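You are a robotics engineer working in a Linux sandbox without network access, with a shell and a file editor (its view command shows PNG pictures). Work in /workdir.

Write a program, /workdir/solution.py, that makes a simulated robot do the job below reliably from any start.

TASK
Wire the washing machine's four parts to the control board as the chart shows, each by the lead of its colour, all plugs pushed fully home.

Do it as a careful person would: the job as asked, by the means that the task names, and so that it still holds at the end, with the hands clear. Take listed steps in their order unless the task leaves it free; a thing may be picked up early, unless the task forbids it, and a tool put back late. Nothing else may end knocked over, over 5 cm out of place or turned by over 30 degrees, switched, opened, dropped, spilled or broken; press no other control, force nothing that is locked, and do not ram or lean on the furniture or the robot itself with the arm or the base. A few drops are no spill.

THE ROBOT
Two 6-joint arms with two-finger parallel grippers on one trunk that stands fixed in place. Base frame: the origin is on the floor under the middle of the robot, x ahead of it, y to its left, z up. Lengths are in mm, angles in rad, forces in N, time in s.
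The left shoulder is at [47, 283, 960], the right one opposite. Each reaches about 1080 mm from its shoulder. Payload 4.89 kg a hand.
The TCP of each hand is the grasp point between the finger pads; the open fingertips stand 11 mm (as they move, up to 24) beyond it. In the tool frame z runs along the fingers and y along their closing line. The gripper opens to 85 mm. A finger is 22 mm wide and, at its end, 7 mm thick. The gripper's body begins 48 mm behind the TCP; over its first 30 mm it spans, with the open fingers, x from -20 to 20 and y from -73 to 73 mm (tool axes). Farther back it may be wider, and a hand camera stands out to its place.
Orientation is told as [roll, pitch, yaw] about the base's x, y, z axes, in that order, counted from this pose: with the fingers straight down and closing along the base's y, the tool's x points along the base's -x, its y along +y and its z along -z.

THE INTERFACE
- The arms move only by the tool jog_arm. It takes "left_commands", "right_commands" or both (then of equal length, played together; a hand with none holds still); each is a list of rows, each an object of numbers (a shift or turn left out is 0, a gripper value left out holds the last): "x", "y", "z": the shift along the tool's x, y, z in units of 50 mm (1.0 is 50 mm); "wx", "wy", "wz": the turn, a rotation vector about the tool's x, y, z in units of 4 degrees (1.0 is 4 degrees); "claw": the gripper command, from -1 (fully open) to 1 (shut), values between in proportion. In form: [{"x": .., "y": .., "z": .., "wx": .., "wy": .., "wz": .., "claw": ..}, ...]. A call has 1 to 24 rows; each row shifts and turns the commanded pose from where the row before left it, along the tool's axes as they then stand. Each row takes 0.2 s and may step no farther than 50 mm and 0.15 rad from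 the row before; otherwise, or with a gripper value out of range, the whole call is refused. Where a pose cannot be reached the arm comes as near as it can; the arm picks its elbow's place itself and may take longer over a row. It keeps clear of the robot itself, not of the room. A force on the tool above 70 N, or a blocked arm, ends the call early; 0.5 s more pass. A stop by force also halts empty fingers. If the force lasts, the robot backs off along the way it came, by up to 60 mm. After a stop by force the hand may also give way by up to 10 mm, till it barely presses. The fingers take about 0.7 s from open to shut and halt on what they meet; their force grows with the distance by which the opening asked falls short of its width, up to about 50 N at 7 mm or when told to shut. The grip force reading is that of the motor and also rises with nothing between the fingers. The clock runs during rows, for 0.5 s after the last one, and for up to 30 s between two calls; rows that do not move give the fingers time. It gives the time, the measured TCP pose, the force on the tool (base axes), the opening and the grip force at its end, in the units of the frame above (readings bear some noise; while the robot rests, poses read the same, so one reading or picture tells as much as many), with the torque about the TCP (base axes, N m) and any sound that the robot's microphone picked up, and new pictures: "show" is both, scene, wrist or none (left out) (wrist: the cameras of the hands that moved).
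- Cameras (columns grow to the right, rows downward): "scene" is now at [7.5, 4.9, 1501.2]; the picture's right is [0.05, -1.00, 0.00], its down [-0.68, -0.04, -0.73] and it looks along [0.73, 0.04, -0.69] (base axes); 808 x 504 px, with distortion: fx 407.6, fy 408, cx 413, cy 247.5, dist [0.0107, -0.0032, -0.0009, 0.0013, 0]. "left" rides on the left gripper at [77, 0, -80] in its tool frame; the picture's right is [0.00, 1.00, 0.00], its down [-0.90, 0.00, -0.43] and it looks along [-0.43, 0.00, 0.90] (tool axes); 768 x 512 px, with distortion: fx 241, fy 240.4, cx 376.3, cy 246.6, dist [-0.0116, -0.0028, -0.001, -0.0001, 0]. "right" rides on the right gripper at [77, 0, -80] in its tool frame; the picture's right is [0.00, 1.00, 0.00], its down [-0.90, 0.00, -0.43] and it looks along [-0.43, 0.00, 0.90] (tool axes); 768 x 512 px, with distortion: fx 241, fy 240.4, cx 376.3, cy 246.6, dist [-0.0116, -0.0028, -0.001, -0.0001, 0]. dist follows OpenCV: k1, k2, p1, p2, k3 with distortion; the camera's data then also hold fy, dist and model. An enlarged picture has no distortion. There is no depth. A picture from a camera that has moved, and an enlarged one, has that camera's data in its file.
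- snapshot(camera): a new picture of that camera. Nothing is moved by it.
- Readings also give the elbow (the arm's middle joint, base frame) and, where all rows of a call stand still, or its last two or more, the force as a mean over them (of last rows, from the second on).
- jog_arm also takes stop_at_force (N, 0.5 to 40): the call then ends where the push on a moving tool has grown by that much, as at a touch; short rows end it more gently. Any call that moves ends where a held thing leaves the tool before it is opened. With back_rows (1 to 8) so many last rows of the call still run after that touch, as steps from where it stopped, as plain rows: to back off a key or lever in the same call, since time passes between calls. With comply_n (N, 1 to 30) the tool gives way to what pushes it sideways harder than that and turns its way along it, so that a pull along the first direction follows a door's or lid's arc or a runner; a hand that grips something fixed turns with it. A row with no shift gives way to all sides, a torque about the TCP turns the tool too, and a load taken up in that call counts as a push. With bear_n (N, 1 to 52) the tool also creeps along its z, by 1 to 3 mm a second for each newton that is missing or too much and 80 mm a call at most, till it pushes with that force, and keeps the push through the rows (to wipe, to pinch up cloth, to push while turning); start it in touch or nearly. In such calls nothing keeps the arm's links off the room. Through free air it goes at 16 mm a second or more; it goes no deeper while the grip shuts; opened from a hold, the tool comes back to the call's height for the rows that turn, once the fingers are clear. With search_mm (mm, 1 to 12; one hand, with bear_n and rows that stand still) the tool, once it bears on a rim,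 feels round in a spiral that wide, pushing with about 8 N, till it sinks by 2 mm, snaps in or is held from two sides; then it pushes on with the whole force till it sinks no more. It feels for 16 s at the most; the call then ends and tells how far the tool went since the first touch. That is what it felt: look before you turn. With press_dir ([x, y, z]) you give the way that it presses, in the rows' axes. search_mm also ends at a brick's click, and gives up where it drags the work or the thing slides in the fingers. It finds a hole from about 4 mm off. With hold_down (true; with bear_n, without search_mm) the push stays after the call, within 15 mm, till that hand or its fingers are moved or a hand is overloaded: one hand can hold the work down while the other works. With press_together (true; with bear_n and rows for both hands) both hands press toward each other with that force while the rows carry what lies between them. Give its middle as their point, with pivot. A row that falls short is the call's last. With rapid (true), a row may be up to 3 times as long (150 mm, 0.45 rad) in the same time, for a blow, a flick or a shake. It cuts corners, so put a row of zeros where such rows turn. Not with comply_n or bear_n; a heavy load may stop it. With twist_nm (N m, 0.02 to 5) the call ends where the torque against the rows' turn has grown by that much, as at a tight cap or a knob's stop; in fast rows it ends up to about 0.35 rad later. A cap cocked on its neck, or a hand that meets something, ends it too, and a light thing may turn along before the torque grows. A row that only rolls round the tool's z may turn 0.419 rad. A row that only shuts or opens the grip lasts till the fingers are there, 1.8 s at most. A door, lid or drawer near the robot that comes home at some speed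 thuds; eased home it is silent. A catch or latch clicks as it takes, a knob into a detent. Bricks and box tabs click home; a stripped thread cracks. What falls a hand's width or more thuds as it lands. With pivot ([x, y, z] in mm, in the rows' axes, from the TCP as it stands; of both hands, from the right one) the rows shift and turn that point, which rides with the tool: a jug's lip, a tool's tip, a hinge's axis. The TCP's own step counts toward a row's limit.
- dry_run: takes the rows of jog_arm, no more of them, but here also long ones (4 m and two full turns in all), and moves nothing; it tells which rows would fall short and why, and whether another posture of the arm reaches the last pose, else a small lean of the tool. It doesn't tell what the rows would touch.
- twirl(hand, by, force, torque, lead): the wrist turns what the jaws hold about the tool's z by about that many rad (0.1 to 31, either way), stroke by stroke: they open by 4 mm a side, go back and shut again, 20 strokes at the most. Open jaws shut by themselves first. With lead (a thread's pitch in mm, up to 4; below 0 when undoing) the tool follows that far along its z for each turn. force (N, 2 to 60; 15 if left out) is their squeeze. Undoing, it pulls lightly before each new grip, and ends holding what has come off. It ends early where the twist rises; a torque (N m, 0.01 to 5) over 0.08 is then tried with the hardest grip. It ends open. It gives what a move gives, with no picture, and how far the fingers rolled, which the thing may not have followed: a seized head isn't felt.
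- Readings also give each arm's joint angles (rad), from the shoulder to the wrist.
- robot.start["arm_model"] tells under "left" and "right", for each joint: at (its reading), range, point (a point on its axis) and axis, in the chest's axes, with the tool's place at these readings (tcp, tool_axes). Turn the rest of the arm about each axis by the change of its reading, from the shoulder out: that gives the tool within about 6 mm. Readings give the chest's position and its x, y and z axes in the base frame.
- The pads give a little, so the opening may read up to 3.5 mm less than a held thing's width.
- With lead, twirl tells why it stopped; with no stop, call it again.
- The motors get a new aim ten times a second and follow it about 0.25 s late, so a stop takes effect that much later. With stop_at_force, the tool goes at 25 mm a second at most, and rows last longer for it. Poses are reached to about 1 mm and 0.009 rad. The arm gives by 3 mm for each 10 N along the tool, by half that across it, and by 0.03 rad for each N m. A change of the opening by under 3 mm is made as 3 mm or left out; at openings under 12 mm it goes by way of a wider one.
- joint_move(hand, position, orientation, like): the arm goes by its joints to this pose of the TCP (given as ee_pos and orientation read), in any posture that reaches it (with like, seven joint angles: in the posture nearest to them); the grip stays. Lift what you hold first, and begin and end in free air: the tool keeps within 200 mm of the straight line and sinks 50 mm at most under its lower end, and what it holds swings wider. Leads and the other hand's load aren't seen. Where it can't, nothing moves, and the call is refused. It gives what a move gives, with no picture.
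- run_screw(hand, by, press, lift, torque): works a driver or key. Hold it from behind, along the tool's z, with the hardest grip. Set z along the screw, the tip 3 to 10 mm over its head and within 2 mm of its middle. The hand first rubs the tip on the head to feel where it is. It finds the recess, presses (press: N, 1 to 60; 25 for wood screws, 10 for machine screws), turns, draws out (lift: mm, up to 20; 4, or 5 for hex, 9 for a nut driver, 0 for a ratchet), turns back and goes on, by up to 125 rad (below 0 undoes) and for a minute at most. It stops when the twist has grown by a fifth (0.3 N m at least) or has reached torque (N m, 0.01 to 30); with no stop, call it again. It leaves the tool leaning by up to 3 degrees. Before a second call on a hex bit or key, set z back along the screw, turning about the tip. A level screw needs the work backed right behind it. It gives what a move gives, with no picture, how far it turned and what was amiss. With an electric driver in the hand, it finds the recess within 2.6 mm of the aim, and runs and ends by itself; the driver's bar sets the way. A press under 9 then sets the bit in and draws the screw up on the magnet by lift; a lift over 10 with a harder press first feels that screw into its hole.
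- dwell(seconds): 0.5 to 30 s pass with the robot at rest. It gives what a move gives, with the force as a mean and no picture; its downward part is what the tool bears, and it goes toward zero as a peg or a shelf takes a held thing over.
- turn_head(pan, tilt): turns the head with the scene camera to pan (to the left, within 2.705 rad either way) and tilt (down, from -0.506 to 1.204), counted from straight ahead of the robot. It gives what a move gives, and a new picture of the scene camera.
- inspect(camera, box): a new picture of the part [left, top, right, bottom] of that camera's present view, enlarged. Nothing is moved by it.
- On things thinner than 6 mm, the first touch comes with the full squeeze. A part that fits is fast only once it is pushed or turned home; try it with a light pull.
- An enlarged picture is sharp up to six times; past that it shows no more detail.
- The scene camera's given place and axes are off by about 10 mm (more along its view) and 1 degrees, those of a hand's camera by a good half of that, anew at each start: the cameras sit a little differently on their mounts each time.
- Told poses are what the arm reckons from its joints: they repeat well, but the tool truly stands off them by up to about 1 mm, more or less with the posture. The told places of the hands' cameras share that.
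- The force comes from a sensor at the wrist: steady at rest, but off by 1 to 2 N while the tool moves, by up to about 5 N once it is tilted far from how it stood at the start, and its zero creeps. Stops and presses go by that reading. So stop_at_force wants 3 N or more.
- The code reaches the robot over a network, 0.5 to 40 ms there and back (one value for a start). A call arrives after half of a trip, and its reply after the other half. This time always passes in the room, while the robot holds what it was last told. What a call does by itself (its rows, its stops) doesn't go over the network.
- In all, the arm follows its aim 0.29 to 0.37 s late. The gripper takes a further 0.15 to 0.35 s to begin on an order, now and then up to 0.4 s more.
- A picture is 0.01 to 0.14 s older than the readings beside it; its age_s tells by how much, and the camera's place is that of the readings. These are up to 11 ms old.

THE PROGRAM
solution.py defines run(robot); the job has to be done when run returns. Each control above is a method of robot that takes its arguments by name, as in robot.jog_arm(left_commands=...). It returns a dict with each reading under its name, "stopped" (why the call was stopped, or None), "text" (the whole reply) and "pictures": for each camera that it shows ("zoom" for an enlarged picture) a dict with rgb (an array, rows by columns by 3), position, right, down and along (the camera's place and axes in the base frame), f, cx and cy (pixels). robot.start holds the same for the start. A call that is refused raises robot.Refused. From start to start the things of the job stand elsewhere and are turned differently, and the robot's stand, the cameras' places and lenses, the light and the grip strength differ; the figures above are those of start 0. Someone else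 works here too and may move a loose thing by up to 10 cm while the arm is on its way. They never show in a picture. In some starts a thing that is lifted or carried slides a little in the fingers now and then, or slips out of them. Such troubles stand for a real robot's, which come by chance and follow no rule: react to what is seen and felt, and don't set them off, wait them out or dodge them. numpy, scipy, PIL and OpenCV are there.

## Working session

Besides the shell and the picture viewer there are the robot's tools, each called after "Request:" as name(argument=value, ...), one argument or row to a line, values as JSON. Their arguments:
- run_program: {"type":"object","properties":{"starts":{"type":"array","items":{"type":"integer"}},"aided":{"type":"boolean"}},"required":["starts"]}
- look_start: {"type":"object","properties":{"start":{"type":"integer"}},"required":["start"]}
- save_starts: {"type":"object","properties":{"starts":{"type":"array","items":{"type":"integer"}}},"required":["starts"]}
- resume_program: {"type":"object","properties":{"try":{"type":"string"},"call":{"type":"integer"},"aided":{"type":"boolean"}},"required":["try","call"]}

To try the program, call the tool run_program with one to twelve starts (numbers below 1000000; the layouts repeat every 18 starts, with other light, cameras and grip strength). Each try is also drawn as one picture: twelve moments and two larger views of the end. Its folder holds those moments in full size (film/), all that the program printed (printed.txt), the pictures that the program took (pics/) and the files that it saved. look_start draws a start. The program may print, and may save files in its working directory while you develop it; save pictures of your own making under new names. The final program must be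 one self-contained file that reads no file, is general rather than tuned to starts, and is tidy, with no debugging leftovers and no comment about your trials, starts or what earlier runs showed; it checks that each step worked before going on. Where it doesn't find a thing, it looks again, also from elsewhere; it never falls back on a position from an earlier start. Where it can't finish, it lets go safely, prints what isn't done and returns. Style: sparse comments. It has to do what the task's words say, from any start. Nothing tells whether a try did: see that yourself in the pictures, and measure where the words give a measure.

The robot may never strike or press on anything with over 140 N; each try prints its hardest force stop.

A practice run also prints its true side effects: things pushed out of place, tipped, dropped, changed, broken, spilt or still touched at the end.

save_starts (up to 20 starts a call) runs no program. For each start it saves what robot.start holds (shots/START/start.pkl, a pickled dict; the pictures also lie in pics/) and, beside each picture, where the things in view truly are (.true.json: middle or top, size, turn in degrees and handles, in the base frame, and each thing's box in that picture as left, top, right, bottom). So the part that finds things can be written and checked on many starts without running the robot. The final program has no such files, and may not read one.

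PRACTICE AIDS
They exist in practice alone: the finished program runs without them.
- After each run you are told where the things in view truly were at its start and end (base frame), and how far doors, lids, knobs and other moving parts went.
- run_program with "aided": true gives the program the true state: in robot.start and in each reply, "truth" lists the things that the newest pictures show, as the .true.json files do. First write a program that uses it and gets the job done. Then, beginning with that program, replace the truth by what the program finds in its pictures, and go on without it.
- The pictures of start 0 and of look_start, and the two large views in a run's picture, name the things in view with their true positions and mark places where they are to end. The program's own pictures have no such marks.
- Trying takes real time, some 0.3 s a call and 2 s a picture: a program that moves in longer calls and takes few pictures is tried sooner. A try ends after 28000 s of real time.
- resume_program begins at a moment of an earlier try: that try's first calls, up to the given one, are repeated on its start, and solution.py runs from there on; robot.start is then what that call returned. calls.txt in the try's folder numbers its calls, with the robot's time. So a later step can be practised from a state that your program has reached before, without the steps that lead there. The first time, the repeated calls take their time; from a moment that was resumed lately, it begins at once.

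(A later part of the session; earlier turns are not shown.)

Request:
run_program(
  starts=[36,38,39,40,42,47,51,37,41,43,44,45],
)

```text
start 36: the program ran to its end; ended at 1003 s after 391 calls; force stops 0; side effects: none; picture: runs/027_start36/film.png
truly, at the start (base frame, mm): red lead middle [753.0, -239.0, 743.0]; red plug middle [736.0, -63.0, 747.0], turned 6.0 degrees; red plug middle [771.0, -414.0, 747.0], turned -174.0 degrees; blue lead middle [753.0, 346.0, 744.0]; blue plug middle [758.0, 524.0, 747.0], turned 1.0 degrees; blue plug middle [767.0, 171.0, 747.0], turned -179.0 degrees; yellow lead middle [660.0, -119.0, 743.0]; yellow plug middle [640.0, 57.0, 747.0], turned 6.0 degrees; yellow plug middle [679.0, -294.0, 747.0], turned -174.0 degrees; green lead middle [724.0, 189.0, 743.0]; green plug middle [764.0, 361.0, 747.0], turned -13.0 degrees; green plug middle [684.0, 17.0, 747.0], turned 167.0 degrees
truly, at the end (base frame, mm): red lead middle [837.0, 191.0, 862.0]; red plug middle [840.0, 315.0, 796.0], turned 0.0 degrees; red plug middle [840.0, 64.0, 796.0], turned 180.0 degrees; blue lead middle [884.0, 122.0, 832.0]; blue plug middle [840.0, 210.0, 796.0], turned 0.0 degrees; blue plug middle [839.0, 15.0, 796.0], turned 180.0 degrees; yellow lead middle [863.0, -7.0, 840.0]; yellow plug middle [840.0, 112.0, 796.0], turned 0.0 degrees; yellow plug middle [840.0, -130.0, 796.0], turned 180.0 degrees; green lead middle [839.0, -138.0, 878.0]; green plug middle [840.0, -32.0, 796.0], turned 0.0 degrees; green plug middle [840.0, -230.0, 796.0], turned -180.0 degrees
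all four leads are wired

start 38: the program ran to its end; ended at 1009 s after 380 calls; force stops 0; side effects: none; picture: runs/027_start38/film.png
truly, at the start (base frame, mm): red lead middle [789.0, -375.0, 743.0]; red plug middle [750.0, -202.0, 747.0], turned 15.0 degrees; red plug middle [839.0, -543.0, 747.0], turned -165.0 degrees; blue lead middle [658.0, 144.0, 743.0]; blue plug middle [669.0, 320.0, 747.0], turned -4.0 degrees; blue plug middle [647.0, -33.0, 747.0], turned 176.0 degrees; yellow lead middle [678.0, -309.0, 743.0]; yellow plug middle [705.0, -135.0, 747.0], turned -9.0 degrees; yellow plug middle [651.0, -484.0, 747.0], turned 171.0 degrees; green lead middle [664.0, 59.0, 744.0]; green plug middle [655.0, 235.0, 747.0], turned -2.0 degrees; green plug middle [643.0, -118.0, 747.0], turned 178.0 degrees
truly, at the end (base frame, mm): red lead middle [833.0, 41.0, 862.0]; red plug middle [840.0, 165.0, 796.0], turned 0.0 degrees; red plug middle [840.0, -86.0, 796.0], turned 180.0 degrees; blue lead middle [880.0, -26.0, 854.0]; blue plug middle [840.0, 60.0, 796.0], turned 0.0 degrees; blue plug middle [840.0, -134.0, 796.0], turned 180.0 degrees; yellow lead middle [826.0, -162.0, 854.0]; yellow plug middle [840.0, -38.0, 796.0], turned 0.0 degrees; yellow plug middle [840.0, -280.0, 796.0], turned 180.0 degrees; green lead middle [862.0, -286.0, 874.0]; green plug middle [840.0, -182.0, 796.0], turned 0.0 degrees; green plug middle [840.0, -380.0, 796.0], turned -180.0 degrees
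all four leads are wired

start 39: the program ran to its end; ended at 1065 s after 396 calls; force stops 0; side effects: none; picture: runs/027_start39/film.png
truly, at the start (base frame, mm): red lead middle [742.0, -142.0, 743.0]; red plug middle [692.0, 27.0, 747.0], turned 13.0 degrees; red plug middle [771.0, -317.0, 747.0], turned -167.0 degrees; blue lead middle [738.0, 295.0, 743.0]; blue plug middle [748.0, 471.0, 747.0], turned -3.0 degrees; blue plug middle [728.0, 119.0, 747.0], turned 177.0 degrees; yellow lead middle [758.0, -254.0, 745.0]; yellow plug middle [723.0, -78.0, 747.0], turned 15.0 degrees; yellow plug middle [813.0, -420.0, 747.0], turned -165.0 degrees; green lead middle [784.0, 241.0, 743.0]; green plug middle [800.0, 416.0, 747.0], turned -5.0 degrees; green plug middle [768.0, 65.0, 747.0], turned 175.0 degrees
truly, at the end (base frame, mm): red lead middle [907.0, 192.0, 860.0]; red plug middle [890.0, 314.0, 796.0], turned 0.0 degrees; red plug middle [890.0, 64.0, 796.0], turned 180.0 degrees; blue lead middle [932.0, 121.0, 803.0]; blue plug middle [890.0, 210.0, 796.0], turned -1.0 degrees; blue plug middle [889.0, 16.0, 796.0], turned 180.0 degrees; yellow lead middle [877.0, -7.0, 863.0]; yellow plug middle [890.0, 112.0, 796.0], turned 0.0 degrees; yellow plug middle [890.0, -131.0, 796.0], turned 180.0 degrees; green lead middle [889.0, -139.0, 878.0]; green plug middle [890.0, -32.0, 796.0], turned 0.0 degrees; green plug middle [890.0, -230.0, 796.0], turned -180.0 degrees
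all four leads are wired

start 40: the program ran to its end; ended at 1013 s after 396 calls; force stops 0; side effects: none; picture: runs/027_start40/film.png
truly, at the start (base frame, mm): red lead middle [784.0, -266.0, 743.0]; red plug middle [753.0, -92.0, 747.0], turned 10.0 degrees; red plug middle [816.0, -439.0, 747.0], turned -170.0 degrees; blue lead middle [741.0, 272.0, 743.0]; blue plug middle [805.0, 437.0, 747.0], turned -21.0 degrees; blue plug middle [677.0, 108.0, 747.0], turned 159.0 degrees; yellow lead middle [715.0, -313.0, 743.0]; yellow plug middle [670.0, -142.0, 747.0], turned 15.0 degrees; yellow plug middle [760.0, -484.0, 747.0], turned -165.0 degrees; green lead middle [712.0, 131.0, 744.0]; green plug middle [712.0, 308.0, 748.0], turned -1.0 degrees; green plug middle [712.0, -45.0, 747.0], turned 180.0 degrees
truly, at the end (base frame, mm): red lead middle [839.0, 141.0, 863.0]; red plug middle [840.0, 265.0, 796.0], turned 0.0 degrees; red plug middle [840.0, 14.0, 796.0], turned -180.0 degrees; blue lead middle [890.0, 62.0, 825.0]; blue plug middle [840.0, 160.0, 796.0], turned 0.0 degrees; blue plug middle [839.0, -34.0, 796.0], turned 180.0 degrees; yellow lead middle [871.0, -56.0, 803.0]; yellow plug middle [840.0, 62.0, 796.0], turned 0.0 degrees; yellow plug middle [840.0, -180.0, 796.0], turned -180.0 degrees; green lead middle [876.0, -170.0, 826.0]; green plug middle [839.0, -82.0, 796.0], turned 0.0 degrees; green plug middle [840.0, -280.0, 796.0], turned -180.0 degrees
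all four leads are wired

start 42: the program ran to its end; ended at 958 s after 361 calls; force stops 0; side effects: none; picture: runs/027_start42/film.png
truly, at the start (base frame, mm): red lead middle [816.0, -323.0, 743.0]; red plug middle [795.0, -148.0, 747.0], turned 7.0 degrees; red plug middle [837.0, -498.0, 747.0], turned -173.0 degrees; blue lead middle [750.0, 214.0, 743.0]; blue plug middle [747.0, 390.0, 747.0], turned 1.0 degrees; blue plug middle [752.0, 37.0, 747.0], turned -179.0 degrees; yellow lead middle [714.0, -242.0, 743.0]; yellow plug middle [695.0, -66.0, 747.0], turned 6.0 degrees; yellow plug middle [733.0, -417.0, 747.0], turned -174.0 degrees; green lead middle [776.0, 66.0, 743.0]; green plug middle [786.0, 241.0, 747.0], turned -6.0 degrees; green plug middle [748.0, -110.0, 747.0], turned 174.0 degrees
truly, at the end (base frame, mm): red lead middle [889.0, 91.0, 862.0]; red plug middle [890.0, 215.0, 796.0], turned -1.0 degrees; red plug middle [890.0, -36.0, 796.0], turned 180.0 degrees; blue lead middle [934.0, 21.0, 852.0]; blue plug middle [890.0, 110.0, 796.0], turned 0.0 degrees; blue plug middle [890.0, -84.0, 796.0], turned 180.0 degrees; yellow lead middle [882.0, -110.0, 862.0]; yellow plug middle [890.0, 12.0, 796.0], turned 0.0 degrees; yellow plug middle [890.0, -230.0, 796.0], turned 180.0 degrees; green lead middle [927.0, -215.0, 839.0]; green plug middle [890.0, -132.0, 796.0], turned 180.0 degrees; green plug middle [890.0, -330.0, 796.0], turned 180.0 degrees
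all four leads are wired

start 47: the program ran to its end; ended at 1059 s after 400 calls; force stops 0; side effects: none; picture: runs/027_start47/film.png
truly, at the start (base frame, mm): red lead middle [723.0, -253.0, 743.0]; red plug middle [723.0, -78.0, 747.0], turned 1.0 degrees; red plug middle [724.0, -427.0, 747.0], turned -178.0 degrees; blue lead middle [682.0, 233.0, 744.0]; blue plug middle [682.0, 409.0, 747.0], turned -1.0 degrees; blue plug middle [673.0, 56.0, 748.0], turned 172.0 degrees; yellow lead middle [713.0, -277.0, 744.0]; yellow plug middle [662.0, -105.0, 747.0], turned 9.0 degrees; yellow plug middle [772.0, -445.0, 747.0], turned -166.0 degrees; green lead middle [681.0, 156.0, 743.0]; green plug middle [715.0, 329.0, 747.0], turned -11.0 degrees; green plug middle [647.0, -16.0, 747.0], turned 170.0 degrees
truly, at the end (base frame, mm): red lead middle [854.0, 141.0, 858.0]; red plug middle [840.0, 265.0, 796.0], turned -1.0 degrees; red plug middle [840.0, 14.0, 796.0], turned 180.0 degrees; blue lead middle [849.0, 71.0, 877.0]; blue plug middle [840.0, 160.0, 796.0], turned 0.0 degrees; blue plug middle [840.0, -34.0, 796.0], turned 180.0 degrees; yellow lead middle [827.0, -62.0, 866.0]; yellow plug middle [840.0, 62.0, 796.0], turned 0.0 degrees; yellow plug middle [840.0, -180.0, 796.0], turned 180.0 degrees; green lead middle [838.0, -188.0, 812.0]; green plug middle [840.0, -82.0, 796.0], turned 0.0 degrees; green plug middle [840.0, -280.0, 796.0], turned 180.0 degrees
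all four leads are wired

start 51: the program ran to its end; ended at 1089 s after 421 calls; force stops 0; side effects: none; picture: runs/027_start51/film.png
truly, at the start (base frame, mm): red lead middle [720.0, -213.0, 744.0]; red plug middle [723.0, -38.0, 747.0], turned 0.0 degrees; red plug middle [732.0, -384.0, 748.0], turned -168.0 degrees; blue lead middle [672.0, 216.0, 743.0]; blue plug middle [685.0, 392.0, 747.0], turned -4.0 degrees; blue plug middle [660.0, 40.0, 747.0], turned 176.0 degrees; yellow lead middle [695.0, -290.0, 744.0]; yellow plug middle [701.0, -114.0, 747.0], turned -2.0 degrees; yellow plug middle [690.0, -465.0, 747.0], turned 178.0 degrees; green lead middle [757.0, 254.0, 743.0]; green plug middle [784.0, 428.0, 747.0], turned -9.0 degrees; green plug middle [730.0, 79.0, 747.0], turned 171.0 degrees
truly, at the end (base frame, mm): red lead middle [852.0, 142.0, 861.0]; red plug middle [840.0, 265.0, 796.0], turned 0.0 degrees; red plug middle [840.0, 14.0, 796.0], turned 180.0 degrees; blue lead middle [884.0, 74.0, 836.0]; blue plug middle [840.0, 160.0, 796.0], turned -1.0 degrees; blue plug middle [840.0, -35.0, 796.0], turned 180.0 degrees; yellow lead middle [837.0, -63.0, 866.0]; yellow plug middle [840.0, 62.0, 796.0], turned 0.0 degrees; yellow plug middle [840.0, -180.0, 796.0], turned 180.0 degrees; green lead middle [849.0, -190.0, 877.0]; green plug middle [840.0, -82.0, 796.0], turned 0.0 degrees; green plug middle [840.0, -280.0, 796.0], turned 180.0 degrees
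all four leads are wired

start 37: the program ran to its end; ended at 983 s after 373 calls; force stops 0; side effects: none; picture: runs/027_start37/film.png
truly, at the start (base frame, mm): red lead middle [824.0, -335.0, 743.0]; red plug middle [804.0, -159.0, 747.0], turned 7.0 degrees; red plug middle [845.0, -510.0, 747.0], turned -173.0 degrees; blue lead middle [703.0, 118.0, 743.0]; blue plug middle [691.0, 294.0, 747.0], turned 4.0 degrees; blue plug middle [715.0, -58.0, 747.0], turned -176.0 degrees; yellow lead middle [749.0, -405.0, 743.0]; yellow plug middle [706.0, -234.0, 747.0], turned 14.0 degrees; yellow plug middle [793.0, -576.0, 747.0], turned -166.0 degrees; green lead middle [823.0, 170.0, 743.0]; green plug middle [843.0, 346.0, 747.0], turned -5.0 degrees; green plug middle [811.0, -6.0, 747.0], turned 175.0 degrees
truly, at the end (base frame, mm): red lead middle [901.0, 42.0, 860.0]; red plug middle [890.0, 165.0, 796.0], turned 0.0 degrees; red plug middle [890.0, -86.0, 796.0], turned 180.0 degrees; blue lead middle [935.0, -40.0, 842.0]; blue plug middle [890.0, 60.0, 796.0], turned 0.0 degrees; blue plug middle [890.0, -134.0, 796.0], turned -180.0 degrees; yellow lead middle [884.0, -163.0, 866.0]; yellow plug middle [890.0, -38.0, 796.0], turned 0.0 degrees; yellow plug middle [890.0, -280.0, 796.0], turned 180.0 degrees; green lead middle [886.0, -291.0, 877.0]; green plug middle [890.0, -182.0, 796.0], turned 0.0 degrees; green plug middle [890.0, -380.0, 796.0], turned -180.0 degrees
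the plug has slipped out of the fingers
all four leads are wired

start 41: the program ran to its end; ended at 873 s after 335 calls; force stops 0; side effects: none; picture: runs/027_start41/film.png
truly, at the start (base frame, mm): red lead middle [784.0, -269.0, 747.0]; red plug middle [757.0, -94.0, 747.0], turned 8.0 degrees; red plug middle [808.0, -444.0, 748.0], turned -172.0 degrees; blue lead middle [687.0, 142.0, 743.0]; blue plug middle [708.0, 317.0, 747.0], turned -7.0 degrees; blue plug middle [665.0, -33.0, 747.0], turned 173.0 degrees; yellow lead middle [760.0, -371.0, 743.0]; yellow plug middle [699.0, -206.0, 747.0], turned 20.0 degrees; yellow plug middle [821.0, -537.0, 747.0], turned -160.0 degrees; green lead middle [760.0, 199.0, 743.0]; green plug middle [754.0, 375.0, 747.0], turned 2.0 degrees; green plug middle [767.0, 23.0, 747.0], turned -178.0 degrees
truly, at the end (base frame, mm): red lead middle [851.0, 85.0, 858.0]; red plug middle [840.0, 215.0, 796.0], turned -1.0 degrees; red plug middle [840.0, -36.0, 796.0], turned 180.0 degrees; blue lead middle [886.0, 21.0, 844.0]; blue plug middle [840.0, 110.0, 796.0], turned 0.0 degrees; blue plug middle [840.0, -84.0, 796.0], turned 180.0 degrees; yellow lead middle [837.0, -111.0, 868.0]; yellow plug middle [840.0, 12.0, 796.0], turned -1.0 degrees; yellow plug middle [840.0, -230.0, 796.0], turned 180.0 degrees; green lead middle [861.0, -221.0, 871.0]; green plug middle [840.0, -132.0, 796.0], turned 0.0 degrees; green plug middle [840.0, -330.0, 796.0], turned 180.0 degrees
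all four leads are wired

start 43: the program ran to its end; ended at 958 s after 365 calls; force stops 0; side effects: none; picture: runs/027_start43/film.png
truly, at the start (base frame, mm): red lead middle [747.0, -240.0, 743.0]; red plug middle [738.0, -63.0, 747.0], turned 3.0 degrees; red plug middle [757.0, -416.0, 747.0], turned -177.0 degrees; blue lead middle [655.0, 205.0, 743.0]; blue plug middle [658.0, 381.0, 747.0], turned -1.0 degrees; blue plug middle [651.0, 28.0, 747.0], turned 179.0 degrees; yellow lead middle [676.0, -241.0, 743.0]; yellow plug middle [648.0, -66.0, 747.0], turned 9.0 degrees; yellow plug middle [704.0, -415.0, 747.0], turned -171.0 degrees; green lead middle [715.0, 239.0, 743.0]; green plug middle [708.0, 415.0, 747.0], turned 2.0 degrees; green plug middle [721.0, 63.0, 747.0], turned -178.0 degrees
truly, at the end (base frame, mm): red lead middle [852.0, 142.0, 861.0]; red plug middle [840.0, 265.0, 796.0], turned 0.0 degrees; red plug middle [840.0, 14.0, 796.0], turned 180.0 degrees; blue lead middle [887.0, 71.0, 834.0]; blue plug middle [840.0, 160.0, 796.0], turned 0.0 degrees; blue plug middle [839.0, -35.0, 797.0], turned 180.0 degrees; yellow lead middle [837.0, -63.0, 867.0]; yellow plug middle [840.0, 62.0, 796.0], turned -1.0 degrees; yellow plug middle [840.0, -180.0, 796.0], turned -180.0 degrees; green lead middle [860.0, -167.0, 845.0]; green plug middle [840.0, -83.0, 796.0], turned 180.0 degrees; green plug middle [840.0, -280.0, 796.0], turned 180.0 degrees
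the green plug hasn't found its socket
all four leads are wired

start 44: the program ran to its end; ended at 893 s after 343 calls; force stops 0; side effects: none; picture: runs/027_start44/film.png
truly, at the start (base frame, mm): red lead middle [735.0, -243.0, 743.0]; red plug middle [739.0, -66.0, 747.0], turned -1.0 degrees; red plug middle [732.0, -419.0, 747.0], turned 179.0 degrees; blue lead middle [659.0, 197.0, 743.0]; blue plug middle [639.0, 372.0, 747.0], turned 7.0 degrees; blue plug middle [679.0, 21.0, 747.0], turned -173.0 degrees; yellow lead middle [699.0, -237.0, 743.0]; yellow plug middle [700.0, -60.0, 747.0], turned 0.0 degrees; yellow plug middle [698.0, -413.0, 747.0], turned 180.0 degrees; green lead middle [764.0, 253.0, 743.0]; green plug middle [801.0, 426.0, 747.0], turned -11.0 degrees; green plug middle [735.0, 79.0, 747.0], turned 169.0 degrees
truly, at the end (base frame, mm): red lead middle [852.0, 142.0, 861.0]; red plug middle [840.0, 265.0, 796.0], turned 0.0 degrees; red plug middle [840.0, 14.0, 796.0], turned 180.0 degrees; blue lead middle [888.0, 71.0, 828.0]; blue plug middle [840.0, 160.0, 796.0], turned 0.0 degrees; blue plug middle [839.0, -35.0, 796.0], turned 180.0 degrees; yellow lead middle [837.0, -63.0, 866.0]; yellow plug middle [840.0, 62.0, 796.0], turned 0.0 degrees; yellow plug middle [840.0, -180.0, 796.0], turned 180.0 degrees; green lead middle [845.0, -188.0, 879.0]; green plug middle [840.0, -82.0, 796.0], turned 0.0 degrees; green plug middle [840.0, -280.0, 796.0], turned 180.0 degrees
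all four leads are wired

start 45: the program ran to its end; ended at 804 s after 313 calls; force stops 0; side effects: none; picture: runs/027_start45/film.png
truly, at the start (base frame, mm): red lead middle [754.0, -276.0, 743.0]; red plug middle [745.0, -100.0, 747.0], turned 3.0 degrees; red plug middle [763.0, -452.0, 747.0], turned -177.0 degrees; blue lead middle [640.0, 180.0, 743.0]; blue plug middle [641.0, 356.0, 747.0], turned 0.0 degrees; blue plug middle [640.0, 3.0, 747.0], turned 180.0 degrees; yellow lead middle [680.0, -173.0, 743.0]; yellow plug middle [688.0, 4.0, 747.0], turned -2.0 degrees; yellow plug middle [673.0, -349.0, 747.0], turned 178.0 degrees; green lead middle [766.0, 218.0, 743.0]; green plug middle [817.0, 388.0, 747.0], turned -13.0 degrees; green plug middle [740.0, 44.0, 747.0], turned 167.0 degrees
truly, at the end (base frame, mm): red lead middle [853.0, 142.0, 862.0]; red plug middle [840.0, 264.0, 796.0], turned 0.0 degrees; red plug middle [840.0, 14.0, 796.0], turned 180.0 degrees; blue lead middle [884.0, 72.0, 851.0]; blue plug middle [840.0, 160.0, 796.0], turned 0.0 degrees; blue plug middle [840.0, -34.0, 796.0], turned 180.0 degrees; yellow lead middle [854.0, -62.0, 866.0]; yellow plug middle [840.0, 61.0, 796.0], turned 0.0 degrees; yellow plug middle [840.0, -180.0, 796.0], turned 180.0 degrees; green lead middle [853.0, -161.0, 850.0]; green plug middle [840.0, -83.0, 796.0], turned -180.0 degrees; green plug middle [840.0, -280.0, 796.0], turned -180.0 degrees
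all four leads are wired
```

```bash
cd /workdir && ls && ls runs | tail -15 && wc -l src/*.py && cat build.sh
```

```text
build.sh
dev
pics
runs
shots
solution.py
src
start0
v
024_start20
025_start26
026_start0
027_start36
027_start37
027_start38
027_start39
027_start40
027_start41
027_start42
027_start43
027_start44
027_start45
027_start47
027_start51
  125 src/a_geom.py
  376 src/b_vision.py
  142 src/c_arm.py
  233 src/d_cell.py
  354 src/e_plan.py
  140 src/f_look.py
  326 src/g_job.py
 1696 total
#!/bin/bash
cd /workdir; cat src/*.py > solution.py; [ "$1" = final ] || cat dev/debug.py >> solution.py; python3 -m py_compile solution.py; rm -rf __pycache__
```

```bash
cd /workdir && python3 dev/sum.py runs/027* 2>&1 | cut -c1-220 | head -200
```

```text
== runs/027_start36 PRINT all four leads are wired
@38 b (-73,135,8|-89,0,0)0.74 0.9 l15w18 (-172,146,8|-121,-0,0) UNCROSS la0.81 o18.0
@57 g (-155,-20,8|-103,0,0)0.70 8.0 r15w18 (-100,-360,8|-91,-0,0) la0.74 o18.0
@79 g (-100,-360,8|-89,0,1)0.66 2.6 r15w18 (-113,-360,8|-93,-0,0) UNCROSS la0.78 o18.0
@98 b (-173,146,8|-114,0,0)0.74 6.0 l15w18 (-160,-40,8|-107,-0,0) la0.78 o18.0
@117 b (-160,-42,8|-101,0,0)0.73 4.2 r40w18 4 la0.87 o18.0 mg0.91 e-7 b30 <snap>
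@144 b (-104,247,8|114,-0,-0)0.71 3.0 l58w18 1 la0.82 o18.0 mg0.89 e-6 b30 <snap>
@171 y (-160,-331,8|-83,0,1)0.75 0.0 r15w18 (-160,-331,8|-83,-0,0) UNCROSS la0.83 o18.0
@190 y (-199,10,8|95,0,-1)0.73 7.5 l58w18 2 la0.81 o18.0 mg0.76 e-7 b30 <snap>
@218 y (-138,-179,10|-127,-7,-180)0.76 7.0 r46w18 6 la0.89 o18.0 mg0.85 e-7 b30 <snap>
@245 g (-94,-18,8|89,0,-1)0.67 16.0 l36fw18 5 la0.78 o18.0 mg0.76 e-4 b30 <snap> STOP@267 STOP@268
@273 g (-104,-335,8|-119,0,-0)0.66 1.1 r58w18 7 la0.84 o18.0 mg0.86 e-7 b30 <snap>
@300 r (-103,-105,8|96,0,-1)0.68 3.1 r15w18 (-160,280,8|95,-0,0) la0.81 o18.0
@321 r (-126,-62,8|-86,0,1)0.71 1.2 r46w18 3 la0.85 o18.0 mg0.83 e-7True[-0.1, 1.6] b30 <snap> STOP@344
@349 r (-149,271,8|125,-0,-0)0.73 0.1 l58w18 0 la0.83 o18.0 mg0.87 e-7 b30 <snap> g0:0.50/0.82 g1:0.35/0.72 g2:0.37/0.82 g3:0.67/0.80 g4:0.95/0.68 g5:-0.06/0.79 g6:-0.20/0.79 g7:-0.00/0.79 !! all four leads are wired
== runs/027_start37 PRINT all four leads are wired
@38 b (-175,54,8|-86,0,1)0.76 6.2 l15w18 (-160,-80,8|-86,-0,0) la0.78 o18.0
@60 b (-187,263,8|94,0,-0)0.71 4.8 l58w18 1 la0.78 o18.0 mg0.84 e-6 b30 <snap>
@87 b (-145,-68,8|-129,-0,0)0.74 4.1 r40w18 4 la0.87 o18.0 mg0.89 e-7 b30 <snap>
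@114 r (-85,-52,8|97,0,-1)0.73 4.6 r15w18 (-160,320,8|97,-0,0) la0.81 o18.0
@135 r (-118,-21,8|-85,-0,1)0.76 3.0 r58w18 3 la0.87[-1.7, -0.1] o18.0 mg0.88 e-7 b30 <snap>
@163 r (-134,280,8|120,-0,0)0.69 2.4 l34w18 0 la0.85 o18.0 mg0.78[1.2, 1.1, 2.7] e-7 b30 <snap>
@189 g (-78,107,8|-95,0,1)0.75 5.4 r0w18 (-100,-360,8|-93,-0,0) la0.78 o18.0
@209 g (-91,-18,8|89,-0,-1)0.71 3.2 r64w18 5 la0.79 o18.0 mg0.69 STOP@228 b20 STOP@229(it sank and bears again, or is held from) e-8 b30 <snap>
@238 g (-88,-353,8|-114,-3,1)0.72 1.5 r58w18 7 la0.84 o18.0 mg0.86 e-7 b30 <snap>
@265 y (-183,-126,8|104,-0,-0)0.74 3.6 r15w18 (-160,160,8|95,-0,0) la0.83 o18.0
@286 y (-158,162,8|98,0,-0)0.72 2.3 l40w18 2 la0.82 o18.0 mg0.85 e-7 b30 <snap>
@312 y (-121,-179,8|-120,-0,-0)0.73 0.5 r46w18 6 la0.88 o18.0 STOP@325(the held thing left the tool; the comman) !! the plug has slipped out of the fingers
@329 y (-83,-184,8|-100,0,0)0.76 0.0 r58w18 6 la0.88 o18.0 mg0.86 e-7 b30 <snap> g0:0.45/0.81 g1:0.41/0.81 g2:-0.18/0.70 g3:0.55/0.84 g4:-0.05/0.74 g5:0.79/0.75 g6:0.62/0.80 g7:0.42/0.79 !! all four leads are wired
== runs/027_start38 PRINT all four leads are wired
@38 g (-185,344,8|88,0,-1)0.72 1.3 l15w18 (-123,337,8|68,-0,0) UNCROSS la0.77 o18.0
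@57 b (-192,81,8|-94,-0,0)0.77 5.4 l15w18 (-217,84,8|-102,-0,0) UNCROSS la0.82[-1.9, 0.2] o18.0
@77 b (-217,83,8|-100,0,0)0.75 5.2 r58w18 4 la0.88[-0.7, -1.6] o18.0 mg0.87 e-7 b30 <snap>
@104 b (-146,227,8|123,0,0)0.70 4.7 l40w18 1 la0.85 o18.0 mg0.85[-0.1, -0.7, -2.0] e-7 b30 <snap>
@131 g (-196,-0,8|-94,0,1)0.70 5.0 r15w18 (-100,-480,8|-80,-0,0) la0.77 o18.0
@151 g (-111,-132,8|89,0,-1)0.68 2.3 r58w18 5 la0.77 o18.0 mg0.87 e-7 b30 b38 b36 <snap> BACK [ 0.6  0.3 25. ] open 7.6
@185 g (-107,-331,8|-115,-1,0)0.67 1.5 r58w18 7 la0.81 o18.0 tip4 mg0.83 e-7 b30 <snap>
@212 y (-135,-27,8|81,0,-0)0.78 3.3 r15w18 (-160,160,8|87,-0,0) la0.85 o18.0
@233 y (-161,163,8|90,0,-1)0.74 1.9 l58w18 2 la0.80 o18.0 mg0.88 e-7 b30 <snap>
@261 y (-155,-162,8|-132,-0,-0)0.75 1.6 r58w18 6 la0.88 o18.0 mg0.84 e-6 b30 b38 <snap>
@289 r (-89,-94,8|104,0,-1)0.69 2.6 r15w18 (-130,320,8|97,-0,0) la0.81 o18.0
@310 r (-102,-24,8|-88,0,0)0.75 0.8 r58w18 3 la0.88[-0.9, -1.8] o18.0 mg0.88 e-7 b30 <snap>
@338 r (-117,291,8|116,-0,0)0.70 0.4 l52w18 0 la0.84 o18.0 mg0.86 e-7True[0.3, -1.6] b30 <snap> g0:0.33/0.81 g1:1.09/0.71 g2:0.62/0.82 g3:0.67/0.81 g4:0.63/0.79 g5:0.22/0.79 g6:0.47/0.80 g7:0.34/0.78 !! all four leads ar
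== runs/027_start39 PRINT all four leads are wired
@38 y (-77,-456,8|-75,0,0)0.74 0.5 r15w18 (29,-397,8|-47,-0,0) UNCROSS la0.86 o18.0
@57 y (-155,-139,8|114,-0,-0)0.77 4.3 r15w18 (-106,-132,8|98,-0,0) UNCROSS la0.87 o18.0
@76 b (-161,83,8|-93,0,0)0.69 7.1 l15w18 (-130,-80,8|-89,-0,0) la0.75 o18.0
@95 b (-130,-82,8|-84,0,1)0.74 5.3 r46w18 4 la0.86 o18.0 mg0.82 e-7 b30 <snap>
@122 b (-125,236,8|117,0,0)0.65 4.4 l52w18 1 la0.75 o18.0 mg0.85 e-6True[-0.0, -2.0] b30 <snap>
@149 r (-197,-15,8|103,0,-0)0.67 5.0 l15w18 (-160,320,8|92,-0,0) la0.73 o18.0
@169 r (-138,-21,8|-83,-0,1)0.66 7.5 r34w18 3 la0.86 o18.0 mg0.89 e-7 b30 <snap> STOP@193 STOP@194
@199 r (-140,273,8|120,0,0)0.66 1.7 l58w18 0 la0.82 o18.0 mg0.85 e-7 b30 <snap>
@226 g (-121,28,8|-95,0,1)0.62 5.8 r0w18 (-160,-320,8|-95,-0,0) la0.73 o18.0
@248 g (-138,23,8|85,0,-1)0.64 3.4 l52w18 5 la0.75 o18.0 mg0.78 e-7 b30 <snap>
@276 g (-147,-311,8|-130,0,0)0.72 2.1 r46w18 7 la0.83 o18.0 mg0.79 e-7 b30 <snap>
@303 y (-106,-131,8|96,0,-0)0.77 7.1 r15w18 (-160,240,8|82,-0,0) la0.87 o18.0
@324 y (-125,-98,8|-80,0,0)0.77 5.3 r58w18 6 la0.87 o18.0 mg0.83 e-7 b30 <snap>
@352 y (-148,84,8|127,-0,-0)0.70 3.0 l36fw18 2 la0.77 o18.0 mg0.73 e-9 b30 <snap> g0:0.31/0.77 g1:0.10/0.55 g2:-0.12/0.78 g3:0.14/0.75 g4:0.20/0.78 g5:0.01/0.82 g6:0.17/0.84 g7:0.13/0.79 !! all four leads are wired
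== runs/027_start40 PRINT all four leads are wired
@38 r (-86,-84,8|100,0,-1)0.72 9.8 l0w18 (-130,400,8|95,-0,0) la0.79 o18.0
@60 y (-169,-134,8|105,0,-0)0.75 15.2 r15w18 (-160,40,8|98,-0,0) la0.85 o18.0
@79 y (-160,42,10|99,-10,180)0.73 12.4 l58w18 2 la0.84 o18.0 mg0.85 e-7 b30 <snap>
@105 y (-111,-190,8|-121,0,-0)0.74 11.0 r46w18 6 la0.89 o18.0 mg0.84 e-7 b30 <snap>
@132 g (-127,-32,8|-90,-0,1)0.70 19.3 r15w18 (-160,-320,8|-93,-0,0) la0.75 o18.0
@152 g (-159,-320,8|-93,0,1)0.69 7.3 r58w18 7 la0.80 o18.0 mg0.85 e-7 b30 <snap>
@180 g (-132,2,13|121,-20,-7)0.76 9.1 l36fw18 5 la0.75 o18.3 mg0.79 STOP@199 b20 <snap> STOP@200(it sank and bears again, or is held from) e-14 b30
@209 r (-103,54,8|-94,-1,0)0.72 1.3 l15w18 (-164,64,8|-114,-0,0) UNCROSS la0.82 o18.0
@228 b (-121,-26,8|-98,0,1)0.73 4.7 l15w18 (-130,-200,8|-95,-0,0) la0.79 o18.0
@250 b (-96,142,8|83,-0,-1)0.75 2.4 l58w18 1 la0.78 o18.0 mg0.88 e-7 b30 <snap>
@278 b (-120,-89,8|-123,-0,0)0.75 3.7 r36fw18 4 la0.86[-1.4, -1.7] o18.0 mg0.83 e-8 b30 <snap> STOP@301 STOP@302
@307 r (-164,64,8|-113,0,0)0.76 3.0 l15w18 (-160,-40,8|-111,-0,0) la0.81 o18.0
@327 r (-159,-40,8|-109,0,0)0.76 1.0 r40w18 3 la0.89 o18.0 mg0.87 e-7 b30 <snap> STOP@349
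@354 r (-119,286,8|116,0,0)0.72 0.1 l58w18 0 la0.84 o18.0 mg0.89 e-8 b30 <snap> g0:-0.01/0.80 g1:0.30/0.81 g2:0.47/0.79 g3:0.57/0.85 g4:0.33/0.82 g5:0.61/0.80 g6:0.28/0.81 g7:0.16/0.80 !! all four leads are wired
== runs/027_start41 PRINT all four leads are wired
@38 b (-175,29,8|-97,0,1)0.71 5.2 r46w18 4 la0.86 o18.0 mg0.79 e-7 b30 <snap>
@65 b (-125,236,8|117,-0,0)0.65 4.4 l52w18 1 la0.79 o18.4 mg0.85 e-6 b30 <snap>
@92 r (-82,-37,8|98,0,-1)0.68 3.8 r15w18 (-160,320,8|98,-0,0) la0.81 o18.0
@113 r (-115,-21,8|-82,0,1)0.71 2.1 r58w18 3 la0.86 o18.0 mg0.85 e-7 b30 <snap>
@141 r (-134,261,8|121,-0,0)0.65 1.9 l52w18 0 la0.82 o18.0 mg0.84 e-6 b30 <snap>
@168 g (-73,85,8|-88,-0,1)0.62 3.7 l15w18 (-100,-80,8|-92,-0,0) la0.75 o18.0
@188 g (-99,-82,8|-89,-0,1)0.66 2.1 r58w18 7 la0.83 o18.0 mg0.85 e-7 b30 <snap>
@216 g (-131,-12,8|119,0,0)0.64 2.0 r64w18 5 la0.80 o18.0 mg0.89 e-6 b30 <snap>
@243 y (-140,-148,8|110,-0,-0)0.70 3.2 r15w18 (-160,160,8|100,-0,0) la0.79 o18.0
@264 y (-158,162,8|103,0,-0)0.68 1.9 l58w18 2 la0.80 o18.0 mg0.80[0.2, 1.6, 0.1] e-6 b30 <snap>
@292 y (-93,-179,11|-110,-13,-180)0.75 0.0 r58w18 6 la0.85 o18.0 mg0.84 e-7 b30 b38 <snap> g0:-0.11/0.73 g1:0.39/0.77 g2:-0.05/0.68 g3:0.96/0.78 g4:0.24/0.78 g5:0.25/0.74 g6:0.43/0.78 g7:0.57/0.79 !! all four leads are w
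== runs/027_start42 PRINT all four leads are wired
@38 b (-138,100,8|-89,0,0)0.74 1.1 l15w18 (-163,101,8|-97,-0,0) UNCROSS la0.83 o17.9
@57 g (-141,-47,8|-96,0,1)0.69 7.8 r46w18 7 la0.85 o17.9 tip7 mg0.77 e-7 b30 b38 b36 <snap> BACK [ 0.   1.1 23.5] open 8.0
@90 g (-124,-17,8|123,-0,0)0.65 7.6 r52w18 5 la0.81 o17.9 mg0.84 e-8 b30 <snap>
@117 b (-162,101,8|-95,0,1)0.73 6.2 l15w18 (-130,-40,8|-90,-0,0) la0.80[-1.7, 0.0] o17.9
@137 b (-128,-40,8|-87,-0,1)0.71 4.6 r58w18 4 la0.86 o17.9 mg0.91 STOP@156 b20 STOP@157(it sank and bears again, or is held from) e-9 b30 b38 <snap>
@167 b (-123,237,8|118,-0,0)0.69 2.5 l40w18 1 la0.85 o17.9 mg0.86 e-7 b30 <snap>
@194 y (-194,-8,8|96,0,-1)0.73 4.1 l15w18 (-160,160,8|90,-0,0) la0.84 o17.9
@215 y (-159,161,8|93,0,-1)0.71 3.1 l52w18 2 la0.77 o17.9 mg0.86 e-7 b30 <snap>
@243 y (-142,-173,8|-128,-1,-0)0.72 2.2 r40w18 6 la0.83 o17.9 mg0.88 e-8 b30 <snap>
@270 r (-94,-90,8|97,0,-1)0.69 2.8 r15w18 (-160,320,8|96,-0,0) la0.83 o17.9
@291 r (-123,-22,8|-86,-0,1)0.73 1.3 r52w18 3 la0.88 o17.9 mg0.90 e-8 b30 <snap>
@319 r (-136,278,7|121,-0,-0)0.72 1.7 l40w18 0 la0.83 o17.9 mg0.85 e-8 b30 <snap> g0:0.62/0.81 g1:0.36/0.81 g2:0.69/0.83 g3:0.27/0.79 g4:0.44/0.80 g5:0.56/0.79 g6:0.20/0.82 g7:0.04/0.80 !! all four leads are wired
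== runs/027_start43 PRINT all four leads are wired
@38 b (-189,42,8|-91,-0,1)0.74 5.3 r46w18 4 la0.83 o18.0 tip5 mg0.67[-1.7, 0.9, -0.6] STOP@58 b20 <snap> STOP@59(it sank and bears again, or is held from) e-13 b30
@67 b (-144,236,11|121,-13,-0)0.72 4.1 l58w18 1 la0.82 o18.0 mg0.87 e-8 b30 <snap>
@94 r (-101,-55,8|93,0,-1)0.70 4.8 r15w18 (-160,320,8|95,-0,0) la0.80 o18.0
@115 r (-130,-22,8|-86,-0,1)0.73 3.2 r52w18 3 la0.85 o18.0 mg0.88 STOP@134 b20 STOP@135(it sank and bears again, or is held from) e-9 b30 <snap>
@144 r (-137,278,8|120,-0,0)0.70 2.6 l58w18 0 la0.85 o18.0 mg0.91 e-7 b30 <snap>
@171 g (-119,76,8|-88,-0,1)0.68 5.4 r15w18 (-100,-320,8|-88,-0,0) la0.73 o18.0
@193 g (-114,23,8|91,0,-1)0.68 3.6 l40w18 5 la0.80 o18.0 tip15 mg0.77[4.4, -0.7, 1.3] e5False[-95.6, 8.0] tip12 mg0.74[3.4, -0.7, 2.1] e5False[-95.7, 5.7] STOP@213 PUTBACK !! the green plug hasn't found its socket
@218 g (-92,-291,8|-78,0,1)0.66 4.8 r58w18 7 la0.81 o18.0 mg0.86 e-7 b30 <snap>
@246 g (-137,-14,8|121,-0,0)0.64 5.0 r58w18 5 la0.77 o18.0 mg0.86 e-7 b30 <snap>
@273 y (-191,-58,8|99,0,-0)0.70 2.2 l15w18 (-160,80,8|93,-0,0) la0.77 o18.0
@294 y (-160,82,8|96,0,-0)0.74 0.8 l58w18 2 la0.78 o18.0 mg0.87 e-7 b30 <snap>
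@322 y (-124,-183,8|-124,0,-0)0.73 0.5 r46w18 6 la0.88 o18.0 mg0.77 e-7 b30 <snap> g0:0.19/0.82 g1:0.47/0.79 g2:0.46/0.82 g3:1.00/0.79 g4:0.75/0.80 g5:0.05/0.80 g6:-0.22/0.69 g7:0.72/0.74 !! all four leads are wired
== runs/027_start44 PRINT all four leads are wired
@38 b (-161,35,8|-84,0,0)0.69 4.0 r46w18 4 la0.86 o17.9 mg0.79 e-7 b30 <snap>
@67 b (-159,218,8|127,0,0)0.67 3.2 l58w18 1 la0.80 o17.9 mg0.83 e-7 b30 <snap>
@94 r (-101,-58,8|89,0,-1)0.76 6.4 l15w18 (-160,360,8|93,-0,0) la0.74 o17.9
@116 r (-129,18,8|-85,-0,1)0.71 2.9 r40w18 3 la0.88 o17.9 mg0.90 e-7 b30 <snap> STOP@140 STOP@141
@146 r (-137,281,8|120,-0,0)0.66 1.6 l58w18 0 la0.82 o17.9 mg0.82 e-7 b30 <snap>
@173 g (-105,93,8|-101,0,1)0.63 6.0 r15w18 (-100,-320,8|-93,-0,0) la0.77 o17.9
@195 g (-85,24,8|88,0,-1)0.67 3.7 l40w18 5 la0.77 o17.9 mg0.77 e-6 b30 <snap> STOP@218 STOP@219
@224 g (-86,-331,9|-109,-4,-179)0.73 1.7 r52w18 7 la0.81 o17.9 mg0.83 e-7True[-0.0, -1.8] b30 <snap>
@251 y (-143,-39,8|92,0,-0)0.77 2.2 l15w18 (-160,80,8|94,-0,0) la0.75 o17.9
@272 y (-160,82,8|97,0,-0)0.71 0.8 l58w18 2 la0.77 o17.9 mg0.84 e-7 b30 <snap>
@300 y (-124,-184,8|-124,-0,-0)0.75 0.5 r46w18 6 la0.90 o17.9 mg0.87 e-7 b30 <snap> g0:0.54/0.72 g1:0.44/0.74 g2:-0.14/0.69 g3:0.16/0.79 g4:-0.29/0.74 g5:0.12/0.82 g6:-0.01/0.81 g7:-0.22/0.79 !! all four leads are wired
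== runs/027_start45 PRINT all four leads are wired
@38 b (-200,16,8|-90,0,0)0.71 3.8 r52w18 4 la0.82 o17.9 mg0.86 e-8 b30 <snap>
@66 b (-156,218,8|126,-0,0)0.71 3.2 l58w18 1 la0.82 o17.9 mg0.69 STOP@84 e-5 b30 b38 <snap>
@94 r (-94,-91,8|93,0,-1)0.67 4.7 r15w18 (-130,280,8|93,-0,0) la0.76 o17.9
@115 r (-108,-64,8|-87,0,1)0.69 3.0 r58w18 3 la0.82 o17.9 mg0.87 e-8 b30 <snap>
@143 r (-110,290,8|113,-0,-0)0.71 1.5 l58w18 0 la0.83 o17.9 mg0.71 STOP@161 e-6 b30 <snap>
@170 y (-152,12,8|88,0,-0)0.74 5.6 l46w18 2 la0.85 o17.9 mg0.74 e-6 b30 <snap>
@198 y (-141,-177,8|-129,-1,-0)0.71 5.0 r46w18 6 la0.84 o17.9 mg0.84 e-7 b30 <snap>
@225 g (-99,57,8|-102,-0,1)0.67 4.8 l15w18 (-160,-0,8|-109,-0,0) la0.74 o17.9
@244 g (-157,-1,8|-105,0,1)0.67 3.1 r34w18 7 la0.82 o17.9 mg0.86 e-8 b30 <snap>
@270 g (-130,-8,8|125,0,-0)0.64 2.4 r58w18 5 la0.79 o17.9 mg0.85 e-7 b30 <snap> g0:0.03/0.77 g1:-0.08/0.77 g2:-0.21/0.77 g3:-0.00/0.78 g4:-0.26/0.78 g5:-0.06/0.72 g6:-0.01/0.76 g7:0.11/0.70 !! all four leads are wired
== runs/027_start47 PRINT all four leads are wired
@38 y (-68,-432,8|-76,0,0)0.73 1.2 r15w18 (-172,-444,8|-100,-0,0) UNCROSS la0.85 o18.1
@57 r (-117,-69,8|91,0,-1)0.75 6.1 l15w18 (-100,280,8|90,-0,0) la0.80 o18.1
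@79 r (-100,-62,8|-92,0,1)0.73 4.5 r46w18 3 la0.87 o18.1 mg0.78 e-8 b30 <snap>
@106 r (-87,295,8|107,0,-0)0.72 3.0 l58w18 0 la0.78 o18.1 mg0.71 e-6 b30 <snap>
@134 b (-166,69,8|-98,-0,-0)0.73 7.2 l15w18 (-227,82,8|-118,-0,0) UNCROSS la0.80 o18.1
@153 g (-192,-3,8|-100,0,1)0.69 6.3 r15w18 (-130,-360,8|-89,-0,0) la0.76 o18.1
@173 g (-129,-18,8|88,-0,-1)0.69 4.2 l40w18 5 la0.79 o18.1 mg0.80 e-7 b30 <snap>
@202 g (-113,-335,8|-121,0,-0)0.70 3.1 r58w18 7 la0.84 o18.1 mg0.85 e-7 b30 <snap>
@229 b (-226,80,8|-115,-0,0)0.74 4.0 l15w18 (-130,-80,8|-100,-0,0) la0.82 o18.1
@250 b (-130,-81,8|-98,0,1)0.72 2.3 r52w18 4 la0.87 o18.1 mg0.85 e-7 b30 <snap>
@278 b (-123,237,8|117,-0,0)0.69 1.7 l58w18 1 la0.84 o18.1 mg0.83 e-7 b30 <snap>
@305 y (-175,-100,8|96,-0,0)0.74 2.2 l15w18 (-160,120,8|95,-0,0) la0.83 o18.1
@327 y (-159,122,8|97,0,-0)0.71 0.7 l58w18 2 la0.85 o18.1 mg0.77 e-6 b30 <snap>
@355 y (-136,-178,8|-126,-0,0)0.76 0.5 r46w18 6 la0.89 o18.1 tip-22 mg0.60 STOP@373 b20 e-5 b30 b38 <snap> g0:0.06/0.83 g1:0.03/0.79 g2:0.09/0.84 g3:0.00/0.81 g4:0.12/0.82 g5:-0.29/0.80 g6:-0.16/0.80 g7:-0.07/0.79 !! all
== runs/027_start51 PRINT all four leads are wired
@38 y (-138,-106,8|88,-0,-1)0.74 3.7 r15w18 (-66,-128,8|64,-0,0) UNCROSS la0.77 o18.0
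@57 r (-105,-378,8|-86,0,1)0.68 4.0 r15w18 (-202,-357,8|-118,-0,0) UNCROSS la0.80 o18.0
@76 b (-180,53,8|-94,0,1)0.73 5.5 r40w18 4 la0.83 o18.0 mg0.87 e-7 b30 <snap>
@105 b (-139,230,8|121,-0,0)0.70 4.2 l58w18 1 la0.82 o18.0 mg0.87 e-7 b30 <snap>
@132 r (-113,-31,8|91,0,-1)0.70 4.2 l15w18 (-160,280,8|103,-0,0) la0.77 o18.0
@154 r (-156,-57,8|-98,0,1)0.71 2.7 r52w18 3 la0.85 o18.0 mg0.82 e-7 b30 <snap>
@182 r (-146,272,8|121,0,0)0.69 1.6 l58w18 0 la0.85 o18.0 mg0.88 e-7 b30 <snap>
@209 g (-109,92,8|-99,0,1)0.67 5.2 r15w18 (-130,-360,8|-94,-0,0) la0.74 o18.0
@231 g (-113,-17,8|86,0,-1)0.67 3.0 l40w18 5 la0.80 o18.0 mg0.82 e-7 b30 <snap> STOP@255 STOP@256 STOP@257 STOP@258
@263 g (-118,-331,8|-122,-0,-0)0.67 1.6 r58w18 7 la0.82 o18.0 mg0.82 e-7 b30 <snap>
@290 y (-151,-446,8|-90,0,1)0.72 11.7 r15w18 (-160,-360,8|-97,-0,0) la0.77 o18.0
@309 y (-160,-363,8|-98,0,1)0.73 8.2 r15w18 (-160,-480,8|-93,-0,0) la0.80 o18.0
@328 y (-89,-146,8|72,0,-0)0.73 4.3 r15w18 (-100,80,8|79,-0,0) la0.78 o18.0
@350 y (-99,82,8|82,0,-1)0.76 0.7 l58w18 2 la0.82 o18.0 mg0.88 e-6 b30 <snap>
@378 y (-120,-185,8|-124,-0,-0)0.72 0.5 r46w18 6 la0.84 o18.0 mg0.82 e-8 b30 <snap> g0:0.28/0.75 g1:0.02/0.74 g2:0.18/0.78 g3:-0.19/0.78 g4:0.46/0.76 g5:0.25/0.71 g6:-0.31/0.78 g7:0.09/0.72 !! all four leads are wired
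```

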